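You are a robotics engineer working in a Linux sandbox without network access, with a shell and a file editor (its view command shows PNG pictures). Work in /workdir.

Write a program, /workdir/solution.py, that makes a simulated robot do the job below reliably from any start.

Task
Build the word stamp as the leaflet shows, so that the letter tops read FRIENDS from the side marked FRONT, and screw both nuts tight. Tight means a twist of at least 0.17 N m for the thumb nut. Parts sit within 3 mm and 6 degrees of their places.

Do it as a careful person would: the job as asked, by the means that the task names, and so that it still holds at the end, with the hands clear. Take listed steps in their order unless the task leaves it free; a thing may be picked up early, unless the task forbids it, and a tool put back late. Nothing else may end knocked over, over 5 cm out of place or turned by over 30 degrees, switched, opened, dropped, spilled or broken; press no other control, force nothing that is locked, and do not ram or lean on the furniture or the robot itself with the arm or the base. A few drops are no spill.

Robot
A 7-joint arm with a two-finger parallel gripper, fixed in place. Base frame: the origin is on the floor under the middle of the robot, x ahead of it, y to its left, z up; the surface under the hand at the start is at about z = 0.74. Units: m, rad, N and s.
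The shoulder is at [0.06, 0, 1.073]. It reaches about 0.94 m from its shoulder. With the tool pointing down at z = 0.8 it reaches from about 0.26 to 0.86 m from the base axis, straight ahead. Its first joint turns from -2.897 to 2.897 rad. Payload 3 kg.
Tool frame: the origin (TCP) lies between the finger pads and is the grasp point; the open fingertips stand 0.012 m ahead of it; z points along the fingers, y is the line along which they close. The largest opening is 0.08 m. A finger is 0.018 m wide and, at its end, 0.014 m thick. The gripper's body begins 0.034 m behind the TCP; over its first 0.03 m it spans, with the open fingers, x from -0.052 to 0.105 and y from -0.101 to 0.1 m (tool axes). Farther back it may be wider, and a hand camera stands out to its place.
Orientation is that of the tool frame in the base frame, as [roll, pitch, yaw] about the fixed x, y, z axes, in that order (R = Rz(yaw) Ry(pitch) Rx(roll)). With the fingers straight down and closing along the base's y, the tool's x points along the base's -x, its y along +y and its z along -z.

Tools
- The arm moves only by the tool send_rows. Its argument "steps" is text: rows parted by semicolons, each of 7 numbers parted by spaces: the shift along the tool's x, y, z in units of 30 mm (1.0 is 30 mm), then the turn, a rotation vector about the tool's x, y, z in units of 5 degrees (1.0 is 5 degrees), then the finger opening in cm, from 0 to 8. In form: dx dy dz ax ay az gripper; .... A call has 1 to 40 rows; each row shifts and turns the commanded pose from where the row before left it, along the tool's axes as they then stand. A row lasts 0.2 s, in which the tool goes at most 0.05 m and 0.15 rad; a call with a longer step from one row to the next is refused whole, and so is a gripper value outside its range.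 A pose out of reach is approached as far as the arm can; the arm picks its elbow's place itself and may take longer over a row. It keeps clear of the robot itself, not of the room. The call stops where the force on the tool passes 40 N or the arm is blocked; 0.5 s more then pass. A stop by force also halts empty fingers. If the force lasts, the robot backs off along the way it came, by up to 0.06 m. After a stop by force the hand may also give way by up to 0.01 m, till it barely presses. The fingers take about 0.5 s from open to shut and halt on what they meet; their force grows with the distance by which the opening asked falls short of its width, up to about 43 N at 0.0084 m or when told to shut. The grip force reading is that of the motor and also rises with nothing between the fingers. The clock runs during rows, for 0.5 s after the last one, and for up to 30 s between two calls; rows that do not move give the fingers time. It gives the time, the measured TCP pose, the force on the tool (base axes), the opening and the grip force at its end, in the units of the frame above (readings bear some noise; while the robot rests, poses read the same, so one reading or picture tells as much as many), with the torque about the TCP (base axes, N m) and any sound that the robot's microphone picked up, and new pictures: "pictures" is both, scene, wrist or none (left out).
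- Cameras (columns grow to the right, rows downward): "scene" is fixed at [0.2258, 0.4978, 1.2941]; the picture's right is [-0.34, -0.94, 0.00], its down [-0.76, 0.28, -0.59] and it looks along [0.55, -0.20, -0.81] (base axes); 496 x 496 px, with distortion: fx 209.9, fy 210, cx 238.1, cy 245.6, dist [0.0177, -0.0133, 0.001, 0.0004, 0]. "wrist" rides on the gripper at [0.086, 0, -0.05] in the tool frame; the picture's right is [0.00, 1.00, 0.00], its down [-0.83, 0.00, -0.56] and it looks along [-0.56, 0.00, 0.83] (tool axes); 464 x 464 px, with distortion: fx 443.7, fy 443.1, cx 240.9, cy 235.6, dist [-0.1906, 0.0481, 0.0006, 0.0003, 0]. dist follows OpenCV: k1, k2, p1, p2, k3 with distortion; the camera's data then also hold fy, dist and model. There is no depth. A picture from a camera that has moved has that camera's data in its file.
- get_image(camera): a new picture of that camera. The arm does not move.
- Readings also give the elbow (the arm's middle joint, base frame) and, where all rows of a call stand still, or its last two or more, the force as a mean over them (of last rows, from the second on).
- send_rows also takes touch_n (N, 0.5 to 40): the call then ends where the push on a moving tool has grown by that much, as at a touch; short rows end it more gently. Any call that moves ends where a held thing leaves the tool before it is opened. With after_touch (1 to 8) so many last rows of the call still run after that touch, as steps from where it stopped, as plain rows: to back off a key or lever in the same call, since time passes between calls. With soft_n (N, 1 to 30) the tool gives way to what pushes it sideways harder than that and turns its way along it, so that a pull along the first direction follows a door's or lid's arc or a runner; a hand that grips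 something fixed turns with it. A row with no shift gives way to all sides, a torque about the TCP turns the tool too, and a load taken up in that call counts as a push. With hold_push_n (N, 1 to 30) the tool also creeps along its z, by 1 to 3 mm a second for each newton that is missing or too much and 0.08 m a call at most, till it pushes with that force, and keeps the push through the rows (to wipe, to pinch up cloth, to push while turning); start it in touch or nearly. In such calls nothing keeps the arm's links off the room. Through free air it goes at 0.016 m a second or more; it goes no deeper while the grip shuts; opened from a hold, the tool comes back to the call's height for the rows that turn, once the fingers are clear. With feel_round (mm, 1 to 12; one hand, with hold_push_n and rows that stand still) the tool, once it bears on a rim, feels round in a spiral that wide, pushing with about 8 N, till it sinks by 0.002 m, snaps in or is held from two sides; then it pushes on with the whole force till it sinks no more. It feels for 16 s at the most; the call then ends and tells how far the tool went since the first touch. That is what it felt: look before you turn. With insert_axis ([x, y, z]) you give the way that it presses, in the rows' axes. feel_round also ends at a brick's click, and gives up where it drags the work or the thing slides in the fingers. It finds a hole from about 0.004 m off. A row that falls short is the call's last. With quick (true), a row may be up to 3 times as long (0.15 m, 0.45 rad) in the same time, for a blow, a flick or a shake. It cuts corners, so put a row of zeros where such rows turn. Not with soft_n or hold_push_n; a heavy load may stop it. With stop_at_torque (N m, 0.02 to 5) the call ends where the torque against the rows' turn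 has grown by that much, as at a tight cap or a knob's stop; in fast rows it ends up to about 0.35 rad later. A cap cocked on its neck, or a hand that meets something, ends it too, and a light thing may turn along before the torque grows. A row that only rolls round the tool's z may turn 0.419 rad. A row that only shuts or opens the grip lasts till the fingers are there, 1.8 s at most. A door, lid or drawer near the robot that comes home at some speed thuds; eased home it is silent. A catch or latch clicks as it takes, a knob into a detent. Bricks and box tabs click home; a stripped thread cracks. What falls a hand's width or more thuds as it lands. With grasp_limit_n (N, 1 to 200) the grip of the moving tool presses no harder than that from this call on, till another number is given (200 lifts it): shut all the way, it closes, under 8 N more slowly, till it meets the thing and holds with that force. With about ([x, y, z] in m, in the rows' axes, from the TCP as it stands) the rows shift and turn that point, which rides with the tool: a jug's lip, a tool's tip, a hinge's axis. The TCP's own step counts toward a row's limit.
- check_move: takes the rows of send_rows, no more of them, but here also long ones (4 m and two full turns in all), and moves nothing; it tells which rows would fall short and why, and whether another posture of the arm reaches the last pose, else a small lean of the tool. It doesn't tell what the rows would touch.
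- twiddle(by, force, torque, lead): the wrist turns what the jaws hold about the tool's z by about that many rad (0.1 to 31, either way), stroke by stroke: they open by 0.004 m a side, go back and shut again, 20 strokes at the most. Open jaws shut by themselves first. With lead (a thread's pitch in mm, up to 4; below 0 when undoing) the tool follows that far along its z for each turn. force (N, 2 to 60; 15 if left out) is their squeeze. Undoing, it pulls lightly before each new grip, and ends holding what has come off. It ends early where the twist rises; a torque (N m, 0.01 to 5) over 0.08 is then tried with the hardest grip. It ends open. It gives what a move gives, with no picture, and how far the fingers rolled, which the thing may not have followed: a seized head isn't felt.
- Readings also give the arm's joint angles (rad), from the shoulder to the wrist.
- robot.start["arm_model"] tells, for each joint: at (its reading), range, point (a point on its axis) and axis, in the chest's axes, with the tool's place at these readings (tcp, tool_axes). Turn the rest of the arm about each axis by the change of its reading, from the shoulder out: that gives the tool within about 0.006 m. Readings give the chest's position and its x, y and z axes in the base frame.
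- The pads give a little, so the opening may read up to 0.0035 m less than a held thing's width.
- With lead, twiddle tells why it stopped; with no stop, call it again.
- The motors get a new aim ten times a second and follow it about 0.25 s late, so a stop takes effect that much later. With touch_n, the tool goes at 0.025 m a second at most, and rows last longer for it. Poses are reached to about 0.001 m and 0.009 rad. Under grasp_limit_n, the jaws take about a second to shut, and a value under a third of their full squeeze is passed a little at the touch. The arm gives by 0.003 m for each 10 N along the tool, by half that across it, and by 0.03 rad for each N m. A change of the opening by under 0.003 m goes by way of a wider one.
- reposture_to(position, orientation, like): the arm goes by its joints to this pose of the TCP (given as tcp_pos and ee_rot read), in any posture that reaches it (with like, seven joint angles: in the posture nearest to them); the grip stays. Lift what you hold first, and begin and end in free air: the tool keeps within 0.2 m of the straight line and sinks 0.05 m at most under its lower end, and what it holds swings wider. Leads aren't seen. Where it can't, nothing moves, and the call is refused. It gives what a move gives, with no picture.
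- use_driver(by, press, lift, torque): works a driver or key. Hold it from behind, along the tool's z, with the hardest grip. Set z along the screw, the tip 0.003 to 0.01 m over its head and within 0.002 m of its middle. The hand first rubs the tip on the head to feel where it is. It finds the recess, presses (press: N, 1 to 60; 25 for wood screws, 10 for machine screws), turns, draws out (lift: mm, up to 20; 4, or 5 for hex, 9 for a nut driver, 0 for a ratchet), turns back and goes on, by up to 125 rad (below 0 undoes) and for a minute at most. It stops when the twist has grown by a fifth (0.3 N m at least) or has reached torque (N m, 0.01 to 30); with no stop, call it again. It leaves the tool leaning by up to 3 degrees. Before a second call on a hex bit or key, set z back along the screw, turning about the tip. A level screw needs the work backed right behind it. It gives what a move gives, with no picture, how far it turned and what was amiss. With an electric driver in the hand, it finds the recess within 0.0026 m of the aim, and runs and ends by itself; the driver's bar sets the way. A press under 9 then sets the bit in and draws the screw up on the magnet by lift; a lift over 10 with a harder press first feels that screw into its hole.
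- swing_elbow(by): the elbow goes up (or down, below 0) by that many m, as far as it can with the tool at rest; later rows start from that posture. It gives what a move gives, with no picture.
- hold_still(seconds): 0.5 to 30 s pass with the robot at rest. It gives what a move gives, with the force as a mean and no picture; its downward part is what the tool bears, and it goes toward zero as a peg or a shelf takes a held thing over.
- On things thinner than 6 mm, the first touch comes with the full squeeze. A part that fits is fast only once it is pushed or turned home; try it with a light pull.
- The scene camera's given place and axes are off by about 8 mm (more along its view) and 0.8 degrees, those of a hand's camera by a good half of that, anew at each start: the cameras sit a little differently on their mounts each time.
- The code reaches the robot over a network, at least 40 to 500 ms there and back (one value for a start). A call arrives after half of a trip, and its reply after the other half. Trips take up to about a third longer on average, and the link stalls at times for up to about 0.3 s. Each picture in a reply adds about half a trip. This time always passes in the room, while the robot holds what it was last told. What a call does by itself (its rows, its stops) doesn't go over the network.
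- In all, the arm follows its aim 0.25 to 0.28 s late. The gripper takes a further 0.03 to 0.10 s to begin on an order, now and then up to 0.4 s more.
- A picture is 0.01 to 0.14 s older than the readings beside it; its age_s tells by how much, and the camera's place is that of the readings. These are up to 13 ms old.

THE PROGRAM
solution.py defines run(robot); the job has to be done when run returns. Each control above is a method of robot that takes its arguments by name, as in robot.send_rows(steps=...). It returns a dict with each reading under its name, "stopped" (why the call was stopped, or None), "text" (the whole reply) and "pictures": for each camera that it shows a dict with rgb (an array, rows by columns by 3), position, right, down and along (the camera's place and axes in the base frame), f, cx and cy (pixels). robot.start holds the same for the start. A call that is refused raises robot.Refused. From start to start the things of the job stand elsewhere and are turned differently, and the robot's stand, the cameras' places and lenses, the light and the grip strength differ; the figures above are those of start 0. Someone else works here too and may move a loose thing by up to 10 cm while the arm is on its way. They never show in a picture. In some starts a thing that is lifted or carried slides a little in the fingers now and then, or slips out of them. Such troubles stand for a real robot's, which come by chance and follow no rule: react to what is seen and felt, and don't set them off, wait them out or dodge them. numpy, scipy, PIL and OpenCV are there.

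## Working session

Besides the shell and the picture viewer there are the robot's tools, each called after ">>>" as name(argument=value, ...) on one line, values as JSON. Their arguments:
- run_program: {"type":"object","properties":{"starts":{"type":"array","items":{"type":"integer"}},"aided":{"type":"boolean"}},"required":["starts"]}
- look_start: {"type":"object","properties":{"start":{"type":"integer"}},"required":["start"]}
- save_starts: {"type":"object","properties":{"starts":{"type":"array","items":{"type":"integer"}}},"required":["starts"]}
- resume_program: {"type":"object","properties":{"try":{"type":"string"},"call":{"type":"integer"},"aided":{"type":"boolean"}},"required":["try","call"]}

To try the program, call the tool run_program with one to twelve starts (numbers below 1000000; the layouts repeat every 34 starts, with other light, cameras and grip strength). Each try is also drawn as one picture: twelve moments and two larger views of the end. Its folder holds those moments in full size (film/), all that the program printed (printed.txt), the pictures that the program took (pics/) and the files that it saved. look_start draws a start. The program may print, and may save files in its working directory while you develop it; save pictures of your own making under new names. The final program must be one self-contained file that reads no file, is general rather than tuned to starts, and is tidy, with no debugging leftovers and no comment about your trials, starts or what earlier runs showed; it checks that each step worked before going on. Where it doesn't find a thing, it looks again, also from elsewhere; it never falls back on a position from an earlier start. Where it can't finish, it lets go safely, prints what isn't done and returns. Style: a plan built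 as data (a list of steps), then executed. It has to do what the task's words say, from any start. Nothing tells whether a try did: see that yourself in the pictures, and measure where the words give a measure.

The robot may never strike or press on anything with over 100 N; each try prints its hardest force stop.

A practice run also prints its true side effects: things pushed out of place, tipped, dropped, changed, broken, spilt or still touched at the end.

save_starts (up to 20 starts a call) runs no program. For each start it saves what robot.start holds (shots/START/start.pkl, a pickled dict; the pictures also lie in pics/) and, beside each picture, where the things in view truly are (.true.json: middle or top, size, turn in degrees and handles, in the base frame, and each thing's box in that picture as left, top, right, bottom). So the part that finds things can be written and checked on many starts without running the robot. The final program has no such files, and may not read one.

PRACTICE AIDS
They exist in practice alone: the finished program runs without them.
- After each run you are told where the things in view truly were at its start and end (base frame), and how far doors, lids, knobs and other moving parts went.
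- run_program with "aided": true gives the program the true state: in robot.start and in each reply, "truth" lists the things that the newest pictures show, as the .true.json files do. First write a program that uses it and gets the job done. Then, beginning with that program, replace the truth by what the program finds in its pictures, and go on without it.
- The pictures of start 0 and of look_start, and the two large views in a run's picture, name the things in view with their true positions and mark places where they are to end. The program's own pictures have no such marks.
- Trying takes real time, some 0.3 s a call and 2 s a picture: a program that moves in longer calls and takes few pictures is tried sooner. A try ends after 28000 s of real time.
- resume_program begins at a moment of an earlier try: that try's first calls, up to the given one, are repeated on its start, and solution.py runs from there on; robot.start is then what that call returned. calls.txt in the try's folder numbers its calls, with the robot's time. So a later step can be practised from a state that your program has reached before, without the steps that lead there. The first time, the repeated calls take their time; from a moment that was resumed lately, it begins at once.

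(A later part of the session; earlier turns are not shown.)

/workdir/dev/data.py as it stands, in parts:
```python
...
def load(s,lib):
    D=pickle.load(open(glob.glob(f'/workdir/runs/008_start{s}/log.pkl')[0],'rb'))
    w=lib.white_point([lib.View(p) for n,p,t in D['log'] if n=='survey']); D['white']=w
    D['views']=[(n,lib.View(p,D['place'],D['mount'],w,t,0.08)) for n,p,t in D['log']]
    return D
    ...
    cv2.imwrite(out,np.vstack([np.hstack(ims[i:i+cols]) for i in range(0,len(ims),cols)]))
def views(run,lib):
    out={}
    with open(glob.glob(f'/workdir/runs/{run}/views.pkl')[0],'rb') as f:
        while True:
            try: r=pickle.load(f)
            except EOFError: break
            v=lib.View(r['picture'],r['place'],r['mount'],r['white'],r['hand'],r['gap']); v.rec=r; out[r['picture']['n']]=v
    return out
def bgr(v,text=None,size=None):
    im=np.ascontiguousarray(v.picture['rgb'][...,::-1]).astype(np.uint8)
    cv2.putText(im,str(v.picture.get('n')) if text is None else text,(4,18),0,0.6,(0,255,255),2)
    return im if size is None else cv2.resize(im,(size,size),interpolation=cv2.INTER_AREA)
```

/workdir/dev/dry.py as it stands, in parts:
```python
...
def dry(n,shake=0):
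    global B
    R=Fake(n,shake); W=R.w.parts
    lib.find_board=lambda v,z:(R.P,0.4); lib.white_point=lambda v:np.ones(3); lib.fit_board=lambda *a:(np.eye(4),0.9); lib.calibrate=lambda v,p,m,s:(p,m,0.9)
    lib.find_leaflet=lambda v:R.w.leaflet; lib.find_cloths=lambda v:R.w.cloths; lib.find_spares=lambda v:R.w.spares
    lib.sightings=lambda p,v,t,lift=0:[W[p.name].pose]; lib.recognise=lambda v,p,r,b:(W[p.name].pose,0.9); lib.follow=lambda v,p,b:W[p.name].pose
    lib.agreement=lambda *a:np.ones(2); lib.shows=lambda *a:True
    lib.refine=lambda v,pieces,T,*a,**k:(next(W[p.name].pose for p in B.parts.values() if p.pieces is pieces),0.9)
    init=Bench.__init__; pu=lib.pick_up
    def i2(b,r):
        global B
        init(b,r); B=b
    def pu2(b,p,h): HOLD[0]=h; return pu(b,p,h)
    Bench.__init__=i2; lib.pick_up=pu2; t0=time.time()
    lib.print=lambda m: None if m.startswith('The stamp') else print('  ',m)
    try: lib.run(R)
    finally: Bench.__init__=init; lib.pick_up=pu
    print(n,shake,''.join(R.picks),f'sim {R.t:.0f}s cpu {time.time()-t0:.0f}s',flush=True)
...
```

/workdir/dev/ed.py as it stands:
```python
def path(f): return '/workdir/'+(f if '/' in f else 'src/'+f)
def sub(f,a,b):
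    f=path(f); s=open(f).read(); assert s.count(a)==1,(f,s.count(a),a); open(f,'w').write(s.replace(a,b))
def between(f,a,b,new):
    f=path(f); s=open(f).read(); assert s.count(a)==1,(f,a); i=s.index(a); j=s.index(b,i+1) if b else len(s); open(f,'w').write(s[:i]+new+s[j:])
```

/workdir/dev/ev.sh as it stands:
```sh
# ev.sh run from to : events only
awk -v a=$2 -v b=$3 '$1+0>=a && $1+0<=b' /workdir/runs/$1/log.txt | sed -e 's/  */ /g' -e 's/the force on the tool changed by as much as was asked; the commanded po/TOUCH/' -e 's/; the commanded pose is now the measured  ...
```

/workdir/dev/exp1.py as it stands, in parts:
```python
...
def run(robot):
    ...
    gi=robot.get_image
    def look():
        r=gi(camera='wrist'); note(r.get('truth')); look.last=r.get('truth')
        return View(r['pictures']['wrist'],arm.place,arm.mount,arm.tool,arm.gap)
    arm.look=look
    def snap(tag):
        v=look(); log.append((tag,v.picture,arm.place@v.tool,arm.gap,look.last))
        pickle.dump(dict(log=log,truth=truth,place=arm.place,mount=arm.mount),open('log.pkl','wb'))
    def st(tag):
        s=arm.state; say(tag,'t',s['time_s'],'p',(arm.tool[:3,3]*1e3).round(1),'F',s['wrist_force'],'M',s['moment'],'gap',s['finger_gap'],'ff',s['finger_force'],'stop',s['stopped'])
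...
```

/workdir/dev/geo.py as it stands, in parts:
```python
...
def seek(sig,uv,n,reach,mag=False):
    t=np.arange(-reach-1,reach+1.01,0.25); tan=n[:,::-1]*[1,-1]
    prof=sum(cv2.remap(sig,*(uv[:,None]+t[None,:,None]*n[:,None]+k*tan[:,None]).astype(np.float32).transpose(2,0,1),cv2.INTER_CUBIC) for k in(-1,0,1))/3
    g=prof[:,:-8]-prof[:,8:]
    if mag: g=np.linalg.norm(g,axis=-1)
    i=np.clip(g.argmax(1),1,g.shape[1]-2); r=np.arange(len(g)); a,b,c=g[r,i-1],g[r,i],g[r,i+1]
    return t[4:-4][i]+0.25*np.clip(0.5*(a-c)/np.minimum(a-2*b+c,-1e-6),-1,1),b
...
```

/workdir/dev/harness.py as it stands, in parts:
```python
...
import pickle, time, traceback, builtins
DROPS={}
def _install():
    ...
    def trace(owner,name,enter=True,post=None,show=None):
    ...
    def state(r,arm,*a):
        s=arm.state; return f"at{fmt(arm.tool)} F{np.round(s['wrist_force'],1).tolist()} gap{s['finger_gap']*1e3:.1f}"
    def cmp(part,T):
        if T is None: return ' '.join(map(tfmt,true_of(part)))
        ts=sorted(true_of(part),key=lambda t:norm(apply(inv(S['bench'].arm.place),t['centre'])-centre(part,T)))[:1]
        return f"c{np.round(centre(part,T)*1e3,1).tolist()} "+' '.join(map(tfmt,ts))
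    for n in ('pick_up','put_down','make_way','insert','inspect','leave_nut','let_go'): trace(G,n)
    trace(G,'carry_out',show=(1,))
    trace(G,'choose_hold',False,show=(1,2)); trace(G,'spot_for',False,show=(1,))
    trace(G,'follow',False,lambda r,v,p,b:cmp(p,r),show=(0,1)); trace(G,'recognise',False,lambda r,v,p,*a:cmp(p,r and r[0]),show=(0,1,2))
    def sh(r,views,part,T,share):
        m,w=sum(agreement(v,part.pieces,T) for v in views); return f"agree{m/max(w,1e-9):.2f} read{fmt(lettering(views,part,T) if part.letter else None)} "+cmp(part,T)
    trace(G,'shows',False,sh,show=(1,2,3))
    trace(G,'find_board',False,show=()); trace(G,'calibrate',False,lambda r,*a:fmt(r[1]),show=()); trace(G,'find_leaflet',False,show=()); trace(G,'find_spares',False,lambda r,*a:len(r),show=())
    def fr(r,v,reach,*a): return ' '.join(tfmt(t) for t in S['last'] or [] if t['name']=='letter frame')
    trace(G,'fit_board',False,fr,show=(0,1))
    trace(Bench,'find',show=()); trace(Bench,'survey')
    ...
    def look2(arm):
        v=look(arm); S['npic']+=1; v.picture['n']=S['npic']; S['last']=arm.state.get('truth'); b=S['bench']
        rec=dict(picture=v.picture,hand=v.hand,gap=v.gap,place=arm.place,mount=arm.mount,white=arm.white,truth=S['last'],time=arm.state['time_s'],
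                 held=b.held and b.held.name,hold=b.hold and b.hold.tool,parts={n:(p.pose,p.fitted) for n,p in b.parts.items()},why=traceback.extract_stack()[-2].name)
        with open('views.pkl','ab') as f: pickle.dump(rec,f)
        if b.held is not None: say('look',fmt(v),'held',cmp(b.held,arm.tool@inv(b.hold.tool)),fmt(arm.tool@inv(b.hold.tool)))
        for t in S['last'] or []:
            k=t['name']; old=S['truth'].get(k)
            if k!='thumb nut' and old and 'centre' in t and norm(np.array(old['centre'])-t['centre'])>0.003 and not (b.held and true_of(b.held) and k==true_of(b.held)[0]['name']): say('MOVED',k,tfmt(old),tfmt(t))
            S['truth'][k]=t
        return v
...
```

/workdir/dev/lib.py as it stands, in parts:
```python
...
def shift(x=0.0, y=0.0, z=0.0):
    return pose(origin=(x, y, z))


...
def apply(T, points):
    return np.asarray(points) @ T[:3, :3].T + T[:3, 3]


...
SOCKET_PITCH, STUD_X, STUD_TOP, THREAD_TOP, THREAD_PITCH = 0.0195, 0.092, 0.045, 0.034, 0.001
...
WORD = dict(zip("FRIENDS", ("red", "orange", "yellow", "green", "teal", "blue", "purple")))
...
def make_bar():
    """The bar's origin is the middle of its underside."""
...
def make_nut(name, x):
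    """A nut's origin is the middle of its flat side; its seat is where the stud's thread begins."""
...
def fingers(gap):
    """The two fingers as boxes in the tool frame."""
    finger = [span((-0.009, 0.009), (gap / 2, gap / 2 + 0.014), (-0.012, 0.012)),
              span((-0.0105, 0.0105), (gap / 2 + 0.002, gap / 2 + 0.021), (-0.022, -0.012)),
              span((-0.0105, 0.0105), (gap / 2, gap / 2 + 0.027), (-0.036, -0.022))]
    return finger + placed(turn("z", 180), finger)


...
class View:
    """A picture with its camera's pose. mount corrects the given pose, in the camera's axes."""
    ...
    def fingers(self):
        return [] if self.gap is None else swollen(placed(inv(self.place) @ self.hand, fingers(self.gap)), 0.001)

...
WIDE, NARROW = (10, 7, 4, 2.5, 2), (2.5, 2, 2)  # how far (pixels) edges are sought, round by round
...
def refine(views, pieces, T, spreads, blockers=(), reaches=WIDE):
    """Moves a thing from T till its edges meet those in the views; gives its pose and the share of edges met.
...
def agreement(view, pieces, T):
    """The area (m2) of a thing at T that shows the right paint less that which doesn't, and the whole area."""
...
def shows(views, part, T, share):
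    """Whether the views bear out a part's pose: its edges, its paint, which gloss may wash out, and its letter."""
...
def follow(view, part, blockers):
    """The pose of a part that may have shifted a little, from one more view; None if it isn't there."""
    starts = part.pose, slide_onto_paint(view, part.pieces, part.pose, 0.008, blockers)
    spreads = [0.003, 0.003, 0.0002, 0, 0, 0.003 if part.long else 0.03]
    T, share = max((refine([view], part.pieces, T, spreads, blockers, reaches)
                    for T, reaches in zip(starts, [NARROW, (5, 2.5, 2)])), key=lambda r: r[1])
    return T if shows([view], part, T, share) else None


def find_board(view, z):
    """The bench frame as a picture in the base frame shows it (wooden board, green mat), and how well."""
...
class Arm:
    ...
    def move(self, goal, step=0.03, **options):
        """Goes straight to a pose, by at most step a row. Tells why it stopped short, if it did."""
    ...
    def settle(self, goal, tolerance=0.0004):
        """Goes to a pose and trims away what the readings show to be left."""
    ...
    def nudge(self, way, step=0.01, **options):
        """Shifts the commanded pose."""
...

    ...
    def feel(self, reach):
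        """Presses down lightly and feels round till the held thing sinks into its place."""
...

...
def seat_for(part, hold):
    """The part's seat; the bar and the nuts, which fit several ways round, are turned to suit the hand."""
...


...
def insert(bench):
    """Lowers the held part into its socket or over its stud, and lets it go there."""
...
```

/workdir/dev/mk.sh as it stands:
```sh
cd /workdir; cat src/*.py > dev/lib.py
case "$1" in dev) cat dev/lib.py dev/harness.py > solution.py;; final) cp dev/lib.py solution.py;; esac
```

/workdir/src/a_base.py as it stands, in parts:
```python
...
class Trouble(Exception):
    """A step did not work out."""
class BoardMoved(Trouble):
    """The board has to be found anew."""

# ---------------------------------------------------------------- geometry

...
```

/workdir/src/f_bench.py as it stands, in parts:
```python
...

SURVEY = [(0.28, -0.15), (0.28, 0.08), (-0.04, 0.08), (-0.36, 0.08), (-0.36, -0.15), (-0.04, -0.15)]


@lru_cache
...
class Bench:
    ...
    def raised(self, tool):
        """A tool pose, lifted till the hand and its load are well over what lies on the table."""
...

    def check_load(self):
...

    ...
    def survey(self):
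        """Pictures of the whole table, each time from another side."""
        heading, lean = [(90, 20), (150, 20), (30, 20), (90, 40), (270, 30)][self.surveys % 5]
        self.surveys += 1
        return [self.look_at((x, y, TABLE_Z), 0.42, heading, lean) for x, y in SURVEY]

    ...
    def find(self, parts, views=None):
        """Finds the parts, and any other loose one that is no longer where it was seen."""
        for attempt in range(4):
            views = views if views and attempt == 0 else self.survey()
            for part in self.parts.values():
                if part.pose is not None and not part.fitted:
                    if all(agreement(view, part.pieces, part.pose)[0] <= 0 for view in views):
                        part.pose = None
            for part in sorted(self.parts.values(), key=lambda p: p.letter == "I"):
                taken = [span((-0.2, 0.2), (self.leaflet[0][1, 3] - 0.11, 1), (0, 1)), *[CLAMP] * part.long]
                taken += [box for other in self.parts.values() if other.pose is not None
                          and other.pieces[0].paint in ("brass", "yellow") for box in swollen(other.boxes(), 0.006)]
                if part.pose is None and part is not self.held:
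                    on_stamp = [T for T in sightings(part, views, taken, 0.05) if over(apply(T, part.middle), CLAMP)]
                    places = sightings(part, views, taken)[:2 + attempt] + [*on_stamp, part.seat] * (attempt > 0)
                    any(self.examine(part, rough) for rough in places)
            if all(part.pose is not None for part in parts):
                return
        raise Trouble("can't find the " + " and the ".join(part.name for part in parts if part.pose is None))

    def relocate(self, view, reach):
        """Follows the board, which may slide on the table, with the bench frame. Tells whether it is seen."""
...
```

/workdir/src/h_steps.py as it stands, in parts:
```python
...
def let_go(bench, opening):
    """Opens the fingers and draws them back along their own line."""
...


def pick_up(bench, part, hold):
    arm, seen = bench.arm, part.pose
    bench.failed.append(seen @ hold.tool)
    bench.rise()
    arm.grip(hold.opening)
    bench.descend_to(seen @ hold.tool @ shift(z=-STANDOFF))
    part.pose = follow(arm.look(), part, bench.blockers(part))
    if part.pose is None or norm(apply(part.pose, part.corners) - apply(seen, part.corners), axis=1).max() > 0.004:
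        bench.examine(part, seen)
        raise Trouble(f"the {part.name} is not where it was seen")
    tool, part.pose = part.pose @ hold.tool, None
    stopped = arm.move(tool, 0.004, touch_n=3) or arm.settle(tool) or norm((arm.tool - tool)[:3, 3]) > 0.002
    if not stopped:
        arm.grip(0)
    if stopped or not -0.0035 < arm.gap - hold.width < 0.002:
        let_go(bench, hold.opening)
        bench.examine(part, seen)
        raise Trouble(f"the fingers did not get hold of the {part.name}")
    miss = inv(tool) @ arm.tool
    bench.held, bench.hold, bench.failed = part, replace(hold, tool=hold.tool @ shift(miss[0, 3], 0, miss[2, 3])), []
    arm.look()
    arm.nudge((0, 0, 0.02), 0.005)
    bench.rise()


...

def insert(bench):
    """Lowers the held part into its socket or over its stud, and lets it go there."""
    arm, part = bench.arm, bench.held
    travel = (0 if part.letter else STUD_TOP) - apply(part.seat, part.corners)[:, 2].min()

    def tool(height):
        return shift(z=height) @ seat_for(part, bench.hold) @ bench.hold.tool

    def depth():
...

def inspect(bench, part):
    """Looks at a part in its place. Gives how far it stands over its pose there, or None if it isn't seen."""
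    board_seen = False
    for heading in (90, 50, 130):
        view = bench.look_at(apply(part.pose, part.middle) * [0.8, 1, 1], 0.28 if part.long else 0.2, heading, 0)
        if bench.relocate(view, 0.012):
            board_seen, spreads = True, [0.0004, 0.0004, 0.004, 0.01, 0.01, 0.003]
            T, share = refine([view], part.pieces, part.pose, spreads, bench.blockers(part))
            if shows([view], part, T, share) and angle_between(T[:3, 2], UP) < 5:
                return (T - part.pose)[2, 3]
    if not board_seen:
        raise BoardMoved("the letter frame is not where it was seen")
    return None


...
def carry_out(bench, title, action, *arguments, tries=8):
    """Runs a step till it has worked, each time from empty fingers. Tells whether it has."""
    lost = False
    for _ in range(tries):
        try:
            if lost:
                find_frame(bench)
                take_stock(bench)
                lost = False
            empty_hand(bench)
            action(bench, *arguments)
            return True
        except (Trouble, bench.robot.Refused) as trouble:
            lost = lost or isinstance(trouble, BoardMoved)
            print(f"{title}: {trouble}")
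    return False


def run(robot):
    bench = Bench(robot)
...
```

View /workdir/dev/a.png

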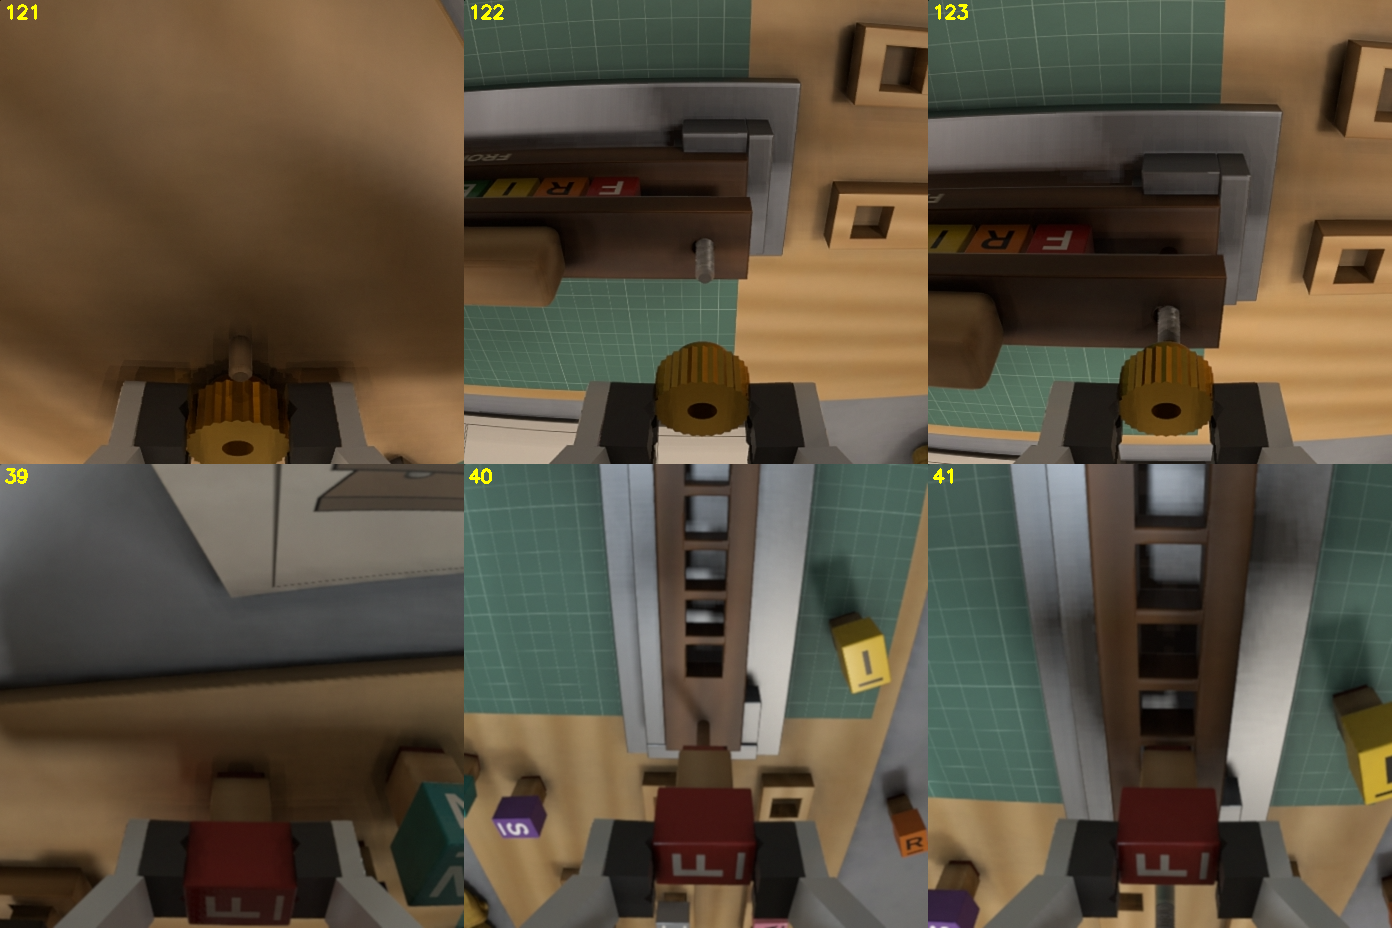

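```bash
cd /workdir/runs; for s in 152 168 194; do echo == $s; awk '/carry_out set the left nut just/{f=1} f' 017_start$s/log.txt | grep -E "carry_out|wrench|twist_felt|crack" | sed -e 's/  */ /g' -e 's/\[[-0-9. ]* h\([-0-9.]*\) t[0-9.]*\]/h\1/g' -e 's/F\[[^]]*\]//' | grep -v "< carry_out" | cut -c1-120 | awk '/twist_felt/{printf "(%s) ", $5; next} {print}'; done
```

```text
== 152
 1433.8 > carry_out set the left nut just clear of the bar 
(0.0033)  1458.8 < wrench h-45.0 90 0.0900 = False ath-134.9  gap19.6 M0.01 ff25.9 
(-0.0033)  1477.1 < wrench h-45.0 90 0.0900 = False ath-135.3  gap19.8 M0.01 ff25.9 
(0.0133)  1493.5 < wrench h-45.0 90 0.0900 = False ath-134.9  gap19.8 M0.0 ff26.1 
(-0.0100)  1511.8 < wrench h-45.0 90 0.0900 = False ath-134.9  gap20.0 M-0.02 ff25.9 
(0.0067)  1530.4 < wrench h-45.0 90 0.0900 = False ath-134.9  gap20.1 M-0.01 ff26.1 
(0.0133)  1546.8 < wrench h-45.0 90 0.0900 = True ath-70.1  gap20.3 M-0.05 ff25.9 
 1559.7 < wrench h-135.0 -90 = False ath-44.6  gap21.3 M0.01 ff26.3 
 1567.8 > carry_out tighten the right nut 
(-0.0200)  1588.3 < wrench h-45.0 90 0.1800 = False ath-135.1  gap19.7 M-0.06 ff25.9 
(-0.0200)  1606.5 < wrench h-45.0 90 0.1800 = False ath-134.8  gap19.7 M0.0 ff26.0 
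(-0.0233)  1624.1 < wrench h-45.0 90 0.1800 = False ath-135.1  gap19.9 M0.0 ff26.0 
(-0.0167)  1639.7 < wrench h-45.0 90 0.1800 = False ath-135.0  gap19.8 M-0.02 ff26.2 
(-0.0067)  1658.8 < wrench h-45.0 90 0.1800 = False ath-134.8  gap20.2 M0.06 ff26.4 
(0.0067)  1675.3 < wrench h-45.0 90 0.1800 = True ath-64.2  gap20.2 M-0.02 ff26.0 
 1686.7 < wrench h-45.0 90 = False ath-135.2  gap21.3 M0.07 ff26.2 
 1694.6 > carry_out tighten the left nut 
(-0.0033)  1711.9 < wrench h-45.0 90 0.1800 = True ath-82.9  gap19.7 M-0.1 ff26.2 
 1721.9 < wrench h-45.0 90 = False ath-135.5  gap21.0 M0.0 ff26.2 
 1729.9 > carry_out try the right nut again 
(0.0167)  1756.9 < wrench h-45.0 90 0.1800 = True ath-60.4  gap20.0 M0.11 ff26.6 
 1767.8 < wrench h-45.0 90 = False ath-135.0  gap21.0 M-0.03 ff26.0 
 1775.7 > carry_out take the hand clear 
== 168
 1448.8 > carry_out set the left nut just clear of the bar 
(0.0200)  1473.1 < wrench h-45.0 90 0.0900 = False ath-134.8  gap21.3 M-0.04 ff29.7 
(0.0200)  1490.3 < wrench h-45.0 90 0.0900 = True ath-113.7  gap21.3 M-0.08 ff29.7 
 1501.0 < wrench h-135.0 -90 = False ath-44.9  gap19.7 M0.02 ff29.8 
 1508.7 > carry_out tighten the right nut 
(0.0000)  1535.2 < wrench h-45.0 90 0.1800 = False ath-134.8  gap19.9 M0.01 ff30.2 
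(-0.0067)  1552.8 < wrench h-45.0 90 0.1800 = False ath-134.9  gap19.6 M0.01 ff29.7 
(-0.0167)  1570.3 < wrench h-45.0 90 0.1800 = False ath-135.0  gap19.8 M0.02 ff30.1 
(0.0100)  1587.8 < wrench h-45.0 90 0.1800 = False ath-135.0  gap20.0 M0.03 ff30.1 
(0.0100)  1606.8 < wrench h-45.0 90 0.1800 = False ath-134.7  gap19.9 M0.13 ff29.9 
(0.0200)  1617.9 < wrench h-45.0 90 0.1800 = True ath-50.5  gap20.0 M-0.05 ff30.0 
 1627.9 < wrench h-45.0 90 = False ath-135.5  gap20.2 M-0.15 ff29.8 
 1635.9 > carry_out tighten the left nut 
(0.0067)  1653.2 < wrench h-45.0 90 0.1800 = True ath-62.1  gap19.6 M0.02 ff30.4 
 1660.0 < wrench h-45.0 90 = False ath-135.4  gap19.9 M-0.01 ff30.2 
 1667.9 > carry_out try the right nut again 
(-0.0867)  1685.5 < wrench h-45.0 90 0.1800 = True ath-49.1  gap19.9 M0.0 ff30.2 
 1691.9 < wrench h-45.0 90 = False ath-135.6  gap19.9 M-0.19 ff30.1 
 1699.4 > carry_out take the hand clear 
== 194
 1207.1 > carry_out set the left nut just clear of the bar 
(-0.0100)  1225.7 < wrench h-45.0 90 0.0900 = False ath-135.0  gap19.7 M0.01 ff27.0 
(-0.0100)  1241.2 < wrench h-45.0 90 0.0900 = False ath-134.7  gap19.8 M-0.04 ff24.9 
(-0.0133)  1259.0 < wrench h-45.0 90 0.0900 = True ath-116.2  gap19.7 M-0.04 ff25.1 
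 1266.2 < wrench h-135.0 -90 = False ath-44.7  gap21.3 M-0.05 ff24.6 
 1273.7 > carry_out tighten the right nut 
(0.0067)  1293.8 < wrench h-45.0 90 0.1800 = False ath-134.8  gap21.4 M0.01 ff24.4 
(0.0100)  1311.6 < wrench h-45.0 90 0.1800 = False ath-134.9  gap21.1 M0.01 ff24.9 
(0.0000)  1330.0 < wrench h-45.0 90 0.1800 = False ath-135.1  gap21.4 M0.02 ff24.5 
(0.0100)  1347.2 < wrench h-45.0 90 0.1800 = False ath-135.1  gap21.1 M-0.02 ff24.7 
(0.0067)  1368.2 < wrench h-45.0 90 0.1800 = True ath-134.5  gap21.0 M-0.02 ff25.0 
 1377.9 < wrench h-45.0 90 = False ath-135.0  gap20.8 M-0.03 ff22.7 
 1385.7 > carry_out tighten the left nut 
(0.0167)  1408.3 < wrench h-45.0 90 0.1800 = True ath-53.8  gap21.1 M0.09 ff25.2 
 1414.9 < wrench h-45.0 90 = False ath-135.3  gap20.6 M-0.04 ff24.5 
 1422.8 > carry_out try the right nut again 
(-0.0200)  1441.1 < wrench h-45.0 90 0.1800 = True ath-58.9  gap20.0 M0.06 ff24.3 
 1447.3 < wrench h-45.0 90 = False ath-135.7  gap21.0 M-0.03 ff25.1 
 1455.1 > carry_out take the hand clear 
```

```bash
cd /workdir/dev; cat > wr.sh <<'E'
for r in "$@"; do printf "%s " $r; awk '/carry_out set the left nut just/{f=1} f' /workdir/runs/$r/log.txt | grep -E "> carry_out|< wrench|crack" | sed -e 's/  */ /g' | awk '/carry_out/{printf "| "; next} /crack/{printf "CRACK "; next} {match($0,/at\[[^]]*\]/); split(substr($0,RSTART,RLENGTH),a," "); h=substr(a[4],2); if($0~/= True/) printf "T%.0f ",-45-h; else printf ". "; ff=$NF} END{print ff}'; done
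E
sh wr.sh $(cd ../runs; ls -d 017_*); grep -l -i crack ../runs/017_*/log.txt; cd ../runs; for s in 168 194 196 201; do grep -B3 "is not where it was seen$" 017_start$s/log.txt | grep -E "follow|PRINT" | sed -e 's/  */ /g' | cut -c1-200; grep -E "follow.*None" -B1 017_start$s/log.txt | sed -e 's/  */ /g' | cut -c1-200; done
```

```text
017_start152 | . . . . . T25 . | . . . . . T19 . | T38 . | T15 . | ff26.0
017_start154 
017_start168 | . T69 . | . . . . . T6 . | T17 . | T4 . | ff30.1
017_start175 | . . . . . T17 . | . . T54 . | T54 . | T0 . | ff28.5
017_start178 | . . . . . T24 . | . . . . T84 . | T17 . | T2 . | ff27.3
017_start180 | . . . . . T29 . | . . . . . T11 . | T2 . | T-0 . | ff28.0
017_start192 | . . . . . T29 . | . . . . . T6 . | T8 . | T7 . | ff30.0
017_start194 | . . T71 . | . . . . T90 . | T9 . | T14 . | ff25.1
017_start195 
017_start196 | . . . . . T29 . | . . . . . T26 . | T2 . | T17 . | ff20.6
017_start199 | . . . . . T25 . | . . . . . T14 . | T14 . | T12 . | ff30.8
017_start201 | . . . . . T17 . | . . . . . T7 . | T23 . | T20 . | ff32.8
 413.6 PRINT set peg I in its socket: the peg I is not where it was seen
 927.9 PRINT put the left nut on its stud: the left nut is not where it was seen
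 403.2 < shows peg I [-307.1 158.7 6.8 h-6.1 t0.0] 0.9191 = False agree-0.39 readNone c[-307.1, 158.7, -11.6] T<-308.2 159.9 -11.6 y-7 t0> 
 403.2 < follow v52 peg I = None T<-308.2 159.9 -11.6 y-7 t0> 
--
 914.2 < shows left nut [200.5 -41.2 -14.9 h-168.0 t0.0] 0.9028 = False agree-0.31 readNone c[200.5, -41.2, -22.4] T<199.9 -41.1 -22.6 y180 t0> 
 914.2 < follow v107 left nut = None T<199.9 -41.1 -22.6 y180 t0> T<254.4 -30.8 -22.6 y2 t0> 
 760.1 PRINT put the right nut on its stud: the right nut is not where it was seen
 741.3 < shows right nut [273.5 -21.4 -15.4 h129.1 t0.0] 0.0556 = False agree-0.99 readNone c[273.5, -21.4, -22.9] T<216.2 12.2 -22.7 y87 t0> 
 741.3 < follow v99 right nut = None T<216.2 12.2 -22.7 y87 t0> 
 1069.5 PRINT put the right nut on its stud: the right nut is not where it was seen
 1047.1 < shows right nut [253.3 -41.1 -14.7 h117.1 t0.0] 0.0972 = False agree-1.00 readNone c[253.3, -41.1, -22.2] T<247.8 11.8 -22.9 y168 t0> 
 1047.1 < follow v106 right nut = None T<247.8 11.8 -22.9 y168 t0> 
 545.8 PRINT set peg N in its socket: the peg N is not where it was seen
 1039.8 PRINT put the right nut on its stud: the right nut is not where it was seen
 533.5 < shows peg N [-147.0 145.5 6.2 h169.2 t0.0] 0.8727 = False agree-0.54 read0.8984 c[-147.0, 145.5, -12.2] T<-146.6 144.1 -11.5 y169 t0> 
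 533.5 < follow v62 peg N = None T<-146.6 144.1 -11.5 y169 t0> 
--
 1021.7 < shows right nut [236.7 -11.1 -15.2 h27.4 t0.0] 0.0000 = False agree-1.00 readNone c[236.7, -11.1, -22.7] T<319.3 -33.5 -22.5 y36 t0> 
 1021.7 < follow v116 right nut = None T<-90.7 -0.3 41.5 y123 t0> T<319.3 -33.5 -22.5 y36 t0> 
```

```bash
cd /workdir/dev; cat > e_tmp.py <<'E'
from ed import *
sub('d_find.py','''    return T if shows([view], part, T, share) else None


''','''    return T if share > 0.8 or shows([view], part, T, share) else None


def sag(view, part, T):
    """How far a held part has slid down between the fingers from the pose T."""
    def trial(drop):
        U, share = refine([view], part.pieces, shift(z=-drop) @ T, [0.0002, 0.0002, 0.001, 0, 0, 0], reaches=NARROW)
        matching, whole = agreement(view, part.pieces, U)
        return share + 0.5 * matching / max(whole, 1e-9) - 5 * abs(drop), (T - U)[2, 3]

    return max(map(trial, np.arange(-0.003, 0.0161, 0.001)))[1]


''')
E
python3 e_tmp.py; sh mk.sh; cat > t_sag.py <<'E'
import sys,glob; sys.path.insert(0,'/workdir/dev')
import lib,data,numpy as np,time
from lib import *
parts={p.name:p for p in [*map(make_peg,WORD),make_bar(),make_nut('left nut',-STUD_X),make_nut('right nut',STUD_X)]}
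out={}; t0=time.time()
for run in sys.argv[1:]:
    V=data.views(run,lib); k=0
    for n,v in V.items():
        r=v.rec
        if r['why']!='insert': k=0
        if not r['held'] or not r['truth'] or r['why']!='insert': continue
        k+=1
        if k>2: continue
        part=parts[r['held']]; key='handle bar' if part.long else part.pieces[0].paint+' letter peg' if part.letter else 'thumb nut'
        tool=inv(r['place'])@r['hand']; T=tool@inv(r['hold']); c=apply(T,(0,0,-0.0184) if part.letter else (0,0,0.016) if part.long else (0,0,-0.0075))
        ts=[(norm(apply(inv(r['place']),t['centre'])-c),t) for t in r['truth'] if t['name']==key]
        if not ts: continue
        t=min(ts,key=lambda x:x[0])[1]; d=(c-apply(inv(r['place']),t['centre']))[2]*1e3
        e=sag(v,part,T)*1e3; out.setdefault(key[-3:],[]).append(e-d)
        if abs(e-d)>2.2 or d>3.5: print(run,n,r['held'],'true',round(d,1),'seen',round(e,1),'tilt',t['tilt'])
for k,e in out.items(): print(k,len(e),np.percentile(e,[0,5,50,95,100]).round(1))
print(time.time()-t0)
E
(OMP_NUM_THREADS=1 python3 t_sag.py $(cd ../runs; ls -d 017_*) > /tmp/s1.txt 2>&1 &  OMP_NUM_THREADS=1 python3 t_sag.py $(cd ../runs; ls -d 014_* 013_start11*) > /tmp/s2.txt 2>&1; wait); cat /tmp/s1.txt /tmp/s2.txt | tail -70
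```

```text
Shell command timed out.
Tool interaction exceeded 880.0 seconds.
```

```bash

```

```text
(no output)
```

```bash
pgrep -af t_sag; cat /tmp/s1.txt /tmp/s2.txt | tail -40; grep -n "def sag" /workdir/src/*.py; free -m; uptime
```

```text
/workdir/src/d_find.py:193:def sag(view, part, T):
               total        used        free      shared  buff/cache   available
Mem:            3987         268        3807          13          69        3718
Swap:              0           0           0
 08:25:09 up 13:18,  0 users,  load average: 0.00, 0.39, 1.30
```

```bash
cd /workdir/dev; python3 - <<'E'
s=open('data.py').read()
i=s.index('def views('); j=s.index('def bgr(')
s=s[:i]+'''class Lazy:
    def __init__(s,path,lib):
        s.path,s.lib,s.at,s.recs=path,lib,{},{}
        with open(path,'rb') as f:
            while True:
                p=f.tell()
                try: r=pickle.load(f)
                except EOFError: break
                n=r.pop('picture')['n']; s.at[n]=p; s.recs[n]=r
    def __getitem__(s,n):
        with open(s.path,'rb') as f: f.seek(s.at[n]); r=pickle.load(f)
        v=s.lib.View(r['picture'],r['place'],r['mount'],r['white'],r['hand'],r['gap']); v.rec=r; return v
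    def items(s): return ((n,s[n]) for n in s.at)
def views(run,lib): return Lazy(glob.glob(f'/workdir/runs/{run}/views.pkl')[0],lib)
'''+s[j:]
open('data.py','w').write(s)
s=open('t_sag.py').read().replace("for n,v in V.items():\n        r=v.rec","for n,r in V.recs.items():").replace("e=sag(v,","e=sag(V[n],")
open('t_sag.py','w').write(s)
E
OMP_NUM_THREADS=1 timeout 200 python3 -u t_sag.py 017_start154 017_start201
```

```text
017_start154 37 peg F true 4.4 seen 4.7 tilt 2
017_start154 38 peg F true 4.7 seen 4.6 tilt 2
017_start154 116 handle bar true 0.0 seen 2.3 tilt 0
017_start154 117 handle bar true -0.7 seen 1.8 tilt 1
017_start154 122 left nut true 8.9 seen 9.0 tilt 0
017_start154 123 left nut true 8.8 seen 9.0 tilt 0
017_start201 40 peg F true 9.2 seen 10.4 tilt 0
017_start201 41 peg F true 8.5 seen 10.6 tilt 0
peg 28 [-0.5 -0.3  0.5  1.5  2. ]
bar 4 [0.8 1.  2.2 2.5 2.6]
nut 6 [-0.3 -0.3  0.2  0.6  0.6]
22.64639115333557
```

```bash
cd /workdir/dev; (OMP_NUM_THREADS=1 timeout 400 python3 -u t_sag.py $(cd ../runs; ls -d 017_* | grep -v -e 154 -e 201) > /tmp/s1.txt 2>&1 &  OMP_NUM_THREADS=1 timeout 400 python3 -u t_sag.py $(cd ../runs; ls -d 014_* 013_start11*) > /tmp/s2.txt 2>&1; wait); cat /tmp/s1.txt /tmp/s2.txt | tail -70
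```

```text
017_start195 92 left nut true 7.0 seen 6.8 tilt 1
017_start195 93 left nut true 7.0 seen 6.9 tilt 1
peg 140 [-1.1 -0.7  0.1  1.   2. ]
bar 20 [-0.4 -0.4  0.8  1.7  2. ]
nut 38 [-1.  -0.7  0.1  1.1  2.2]
135.66352033615112
014_start150 122 handle bar true -1.6 seen 0.8 tilt 1
014_start157 86 peg R true 3.9 seen 4.5 tilt 1
014_start157 109 peg D true 3.8 seen 4.1 tilt 0
014_start157 110 peg D true 3.8 seen 4.1 tilt 0
peg 196 [-0.6 -0.4  0.3  1.1  1.7]
bar 20 [-1.6 -0.1  0.9  2.1  2.4]
nut 34 [-1.4 -1.   0.1  1.   1.1]
176.3402075767517
```

```bash
cd /workdir/dev; cat > e_tmp.py <<'E'
from ed import *
between('h_steps.py','def insert(','def inspect(','''def allow_for_sag(bench, view):
    """Corrects the hold if the view shows that the upright part has slid in the fingers."""
    drop = sag(view, bench.held, bench.arm.tool @ inv(bench.hold.tool))
    if abs(drop) > 0.0025:
        bench.hold = replace(bench.hold, tool=shift(z=drop) @ bench.hold.tool)
    return view


def insert(bench):
    """Lowers the held part into its socket or over its stud, and lets it go there. Once it is half-way in it
    is never drawn back: a nut that has caught its thread would take the frame along."""
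    arm, part = bench.arm, bench.held
    travel = (0 if part.letter else STUD_TOP) - apply(part.seat, part.corners)[:, 2].min()

    def tool(height):
        return shift(z=height) @ seat_for(part, bench.hold) @ bench.hold.tool

    def look():
        view = arm.look()
        bench.check_load()
        return allow_for_sag(bench, view)

    def is_in():
        look()
        return (arm.tool - tool(0))[2, 3] < 0.55 * travel

    bench.travel(bench.raised(tool(travel + 0.04)))
    if not bench.relocate(look(), 0.012):
        raise BoardMoved("the letter frame is not where it was seen")
    for _ in range(2):
        if not arm.move(tool(travel + 0.008), 0.005, touch_n=3):
            arm.settle(tool(travel + 0.008))
        bench.relocate(look(), 0.002)
        arm.settle(tool(travel + 0.008))
        arm.nudge((0, 0, -travel - 0.0065), 0.002, touch_n=3)
        if not (done := is_in()):
            arm.feel(0.004)
        if done or is_in():
            part.pose = seat_for(part, bench.hold)
            return let_go(bench, bench.hold.opening - 0.004)
        arm.nudge((0, 0, 0.015))
    raise Trouble(f"the {part.name} does not go into its place")


''')
sub('h_steps.py','''def allow_for_sag(bench, view):
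    """Corrects the hold if the view shows that the upright part has slid in the fingers."""
    drop = sag(view, bench.held, bench.arm.tool @ inv(bench.hold.tool))''','''def look_at_load(bench):
    """Takes a picture, and corrects the hold if the upright part has slid down between the fingers."""
    view = bench.arm.look()
    bench.check_load()
    drop = sag(view, bench.held, bench.arm.tool @ inv(bench.hold.tool))''')
sub('h_steps.py','''    def look():
        view = arm.look()
        bench.check_load()
        return allow_for_sag(bench, view)

    def is_in():
        look()
''','''    def is_in():
        look_at_load(bench)
''')
sub('h_steps.py','bench.relocate(look(), 0.012)','bench.relocate(look_at_load(bench), 0.012)')
sub('h_steps.py','bench.relocate(look(), 0.002)','bench.relocate(look_at_load(bench), 0.002)')
sub('h_steps.py','''    arm.look()
    arm.nudge((0, 0, 0.02), 0.005)''','''    arm.nudge((0, 0, 0.02), 0.005)''')
sub('a_base.py','''# ---------------------------------------------------------------- geometry''','''class Missing(Trouble):
    """A part has been sought from all sides in vain."""


# ---------------------------------------------------------------- geometry''')
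sub('f_bench.py','''raise Trouble("can't find the " +''','''raise Missing("can't find the " +''')
sub('f_bench.py','for attempt in range(4):','for attempt in range(len(SURVEY_SIDES)):')
sub('f_bench.py','heading, lean = [(90, 20), (150, 20), (30, 20), (90, 40), (270, 30)][self.surveys % 5]','heading, lean = SURVEY_SIDES[self.surveys % len(SURVEY_SIDES)]')
sub('f_bench.py','''(-0.04, -0.15)]
''','''(-0.04, -0.15)]
SURVEY_SIDES = [(90, 20), (150, 20), (30, 20), (90, 40), (270, 30)]
''')
sub('h_steps.py','''            lost = lost or isinstance(trouble, BoardMoved)
            print(f"{title}: {trouble}")
''','''            print(f"{title}: {trouble}")
            lost = lost or isinstance(trouble, BoardMoved)
            if isinstance(trouble, Missing):
                break
''')
sub('dev/harness.py',"trace(G,'choose_hold'","trace(G,'sag',False,show=(0,1)); trace(G,'choose_hold'")
sub('dev/harness.py',"        v=look(arm); S['npic']","        if arm.state['time_s']>TIME_CAP: raise SystemError('time cap')\n        v=look(arm); S['npic']")
sub('dev/harness.py',"DROPS={}","DROPS={}; TIME_CAP=2600")
E
python3 e_tmp.py; sh mk.sh dev; awk '$1+0>=925 && $1+0<=965' ../runs/017_start196/log.txt | sed -e 's/  */ /g' | cut -c1-220 | head -20
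```

```text
 928.5 < shows left nut [210.4 -34.5 -14.6 h-97.5 t0.0] 0.7778 = True agree0.97 readNone c[210.4, -34.5, -22.1] T<210.4 -35.4 -22.9 y-166 t0> 
 928.5 < follow v97 left nut = [210.4 -34.5 -14.6 h-97.5 t0.0] c[210.4, -34.5, -22.1] T<210.4 -35.4 -22.9 y-166 t0> 
 939.2 < settle [210.4 -34.5 -14.6 h142.5 t180.0] = None at[210.0 -34.4 -14.6 h142.5 t179.9] F[0.1, 0.2, -1.1] gap35.5 
 945.5 < grip 0 = None at[209.6 -35.2 -15.0 h142.5 t179.9] F[-2.5, 1.1, 0.0] gap24.1 
 945.5 > let_go 0.0356 
 947.2 < grip 0.0356 = None at[210.2 -34.6 -15.0 h142.5 t179.9] F[-0.5, 0.1, 0.6] gap35.9 
 952.2 < grip 0.0800 = None at[209.4 -34.3 57.6 h142.5 t179.9] F[-0.1, 0.6, 0.0] gap79.7 
 962.8 < shows left nut [211.8 -34.5 -14.8 h-171.6 t1.3] 0.9265 = True agree0.92 readNone c[211.7, -34.4, -22.3] T<211.4 -35.4 -22.9 y-165 t0> 
 962.8 < recognise (v98 v99) left nut [211.0 -34.3 -14.9 h-97.3 t0.0] = ([211.7 -34.5 -14.8 h-171.7 t0.0] 0.9265) c[211.7, -34.5, -22.3] T<211.4 -35.4 -22.9 y-165 t0> 
 962.8 ! pick_up Trouble('the fingers did not get hold of the left nut')
 962.8 PRINT put the left nut on its stud: the fingers did not get hold of the left nut
 962.8 < choose_hold left nut True = Hold(c0.4 w22 o36 fits1 rest0 [0.0 0.0 0.0 h135.0 t180.0]) 
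 962.8 > pick_up left nut Hold(c0.4 w22 o36 fits1 rest0 [0.0 0.0 0.0 h135.0 t180.0]) 
```

```bash
cd /workdir/dev; grep -h -E "STOP" ../runs/017_*/log.txt | sed -e 's/.*STOP [a-z]* //' -e 's/stopped in row [0-9]*: //' | cut -c1-45 | sort | uniq -c | sort -rn; for s in 165 167 169 172; do echo == $s; grep MOVED ../runs/016_start$s/log.txt | grep -v "handle bar" | sed -e 's/  */ /g' | head -6; done
```

```text
     76 the force on the tool changed by as much as w
     40 the torque grew by the amount asked; the comm
     26 it sank and bears again, or is held from two 
      9 the held thing left the tool; the commanded p
== 165
 303.1 MOVED red letter peg T<-58.2 0.1 2.4 y-0 t0> T<-58.2 0.1 -0.6 y-0 t0>
 418.5 MOVED purple letter peg T<59.1 -1.1 2.4 y0 t0> T<59.1 -1.1 -0.6 y0 t0>
 1249.8 MOVED blue letter peg T<144.9 -138.8 -20.6 y33 t0> T<167.6 -123.3 -26.6 y90 t72>
 1587.6 MOVED yellow letter peg T<-105.4 77.7 -11.6 y-23 t0> T<-111.0 79.2 -17.6 y9 t83>
== 167
 385.0 MOVED red letter peg T<-56.9 -2.3 3.8 y0 t1> T<-56.9 -1.3 -0.2 y1 t0>
 435.6 MOVED green letter peg T<1.6 -1.0 2.8 y0 t0> T<1.6 -1.0 -0.2 y0 t0>
 497.9 MOVED purple letter peg T<59.9 -2.0 3.8 y0 t0> T<59.9 -1.0 -0.2 y0 t0>
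== 169
 381.7 MOVED purple letter peg T<58.7 1.3 3.4 y0 t1> T<58.7 1.3 -0.6 y1 t0>
 543.9 MOVED teal letter peg T<-36.9 53.9 -11.6 y132 t0> T<-74.9 146.9 -18.6 y109 t73>
== 172
 347.6 MOVED yellow letter peg T<-171.6 145.2 -10.9 y128 t0> T<-125.6 109.3 -11.9 y91 t0>
 442.8 MOVED yellow letter peg T<-19.1 0.2 8.1 y-0 t1> T<-19.1 0.2 -0.9 y-0 t0>
 502.4 MOVED green letter peg T<-1.3 -0.9 2.1 y-0 t0> T<-1.3 -0.9 -0.9 y-0 t0>
 558.9 MOVED blue letter peg T<100.5 -163.8 -29.9 y126 t90> T<-479.5 -209.9 -20.9 y-150 t0>
 664.6 MOVED teal letter peg T<-166.0 68.5 -10.9 y-110 t0> T<113.0 118.6 -20.9 y2 t90>
 753.1 MOVED teal letter peg T<113.0 119.6 -20.9 y85 t90> T<-478.9 -209.7 -19.9 y30 t0>
```

```bash
cd /workdir/dev; sed -i 's/lib.agreement=lambda \*a:np.ones(2);/lib.sag=lambda *a:0; lib.agreement=lambda *a:np.ones(2);/' dry.py; OMP_NUM_THREADS=1 timeout 300 python3 dry.py 7:1 2>&1| tail -6; sh mk.sh dev
```

```text
  touch at [-0.092  0.     0.045] gap 0.03 holding None
  touch at [-0.092  0.     0.045] gap 0.03 holding None
7 1 FFRIIEEENDShlr sim 1203s cpu 43s
```

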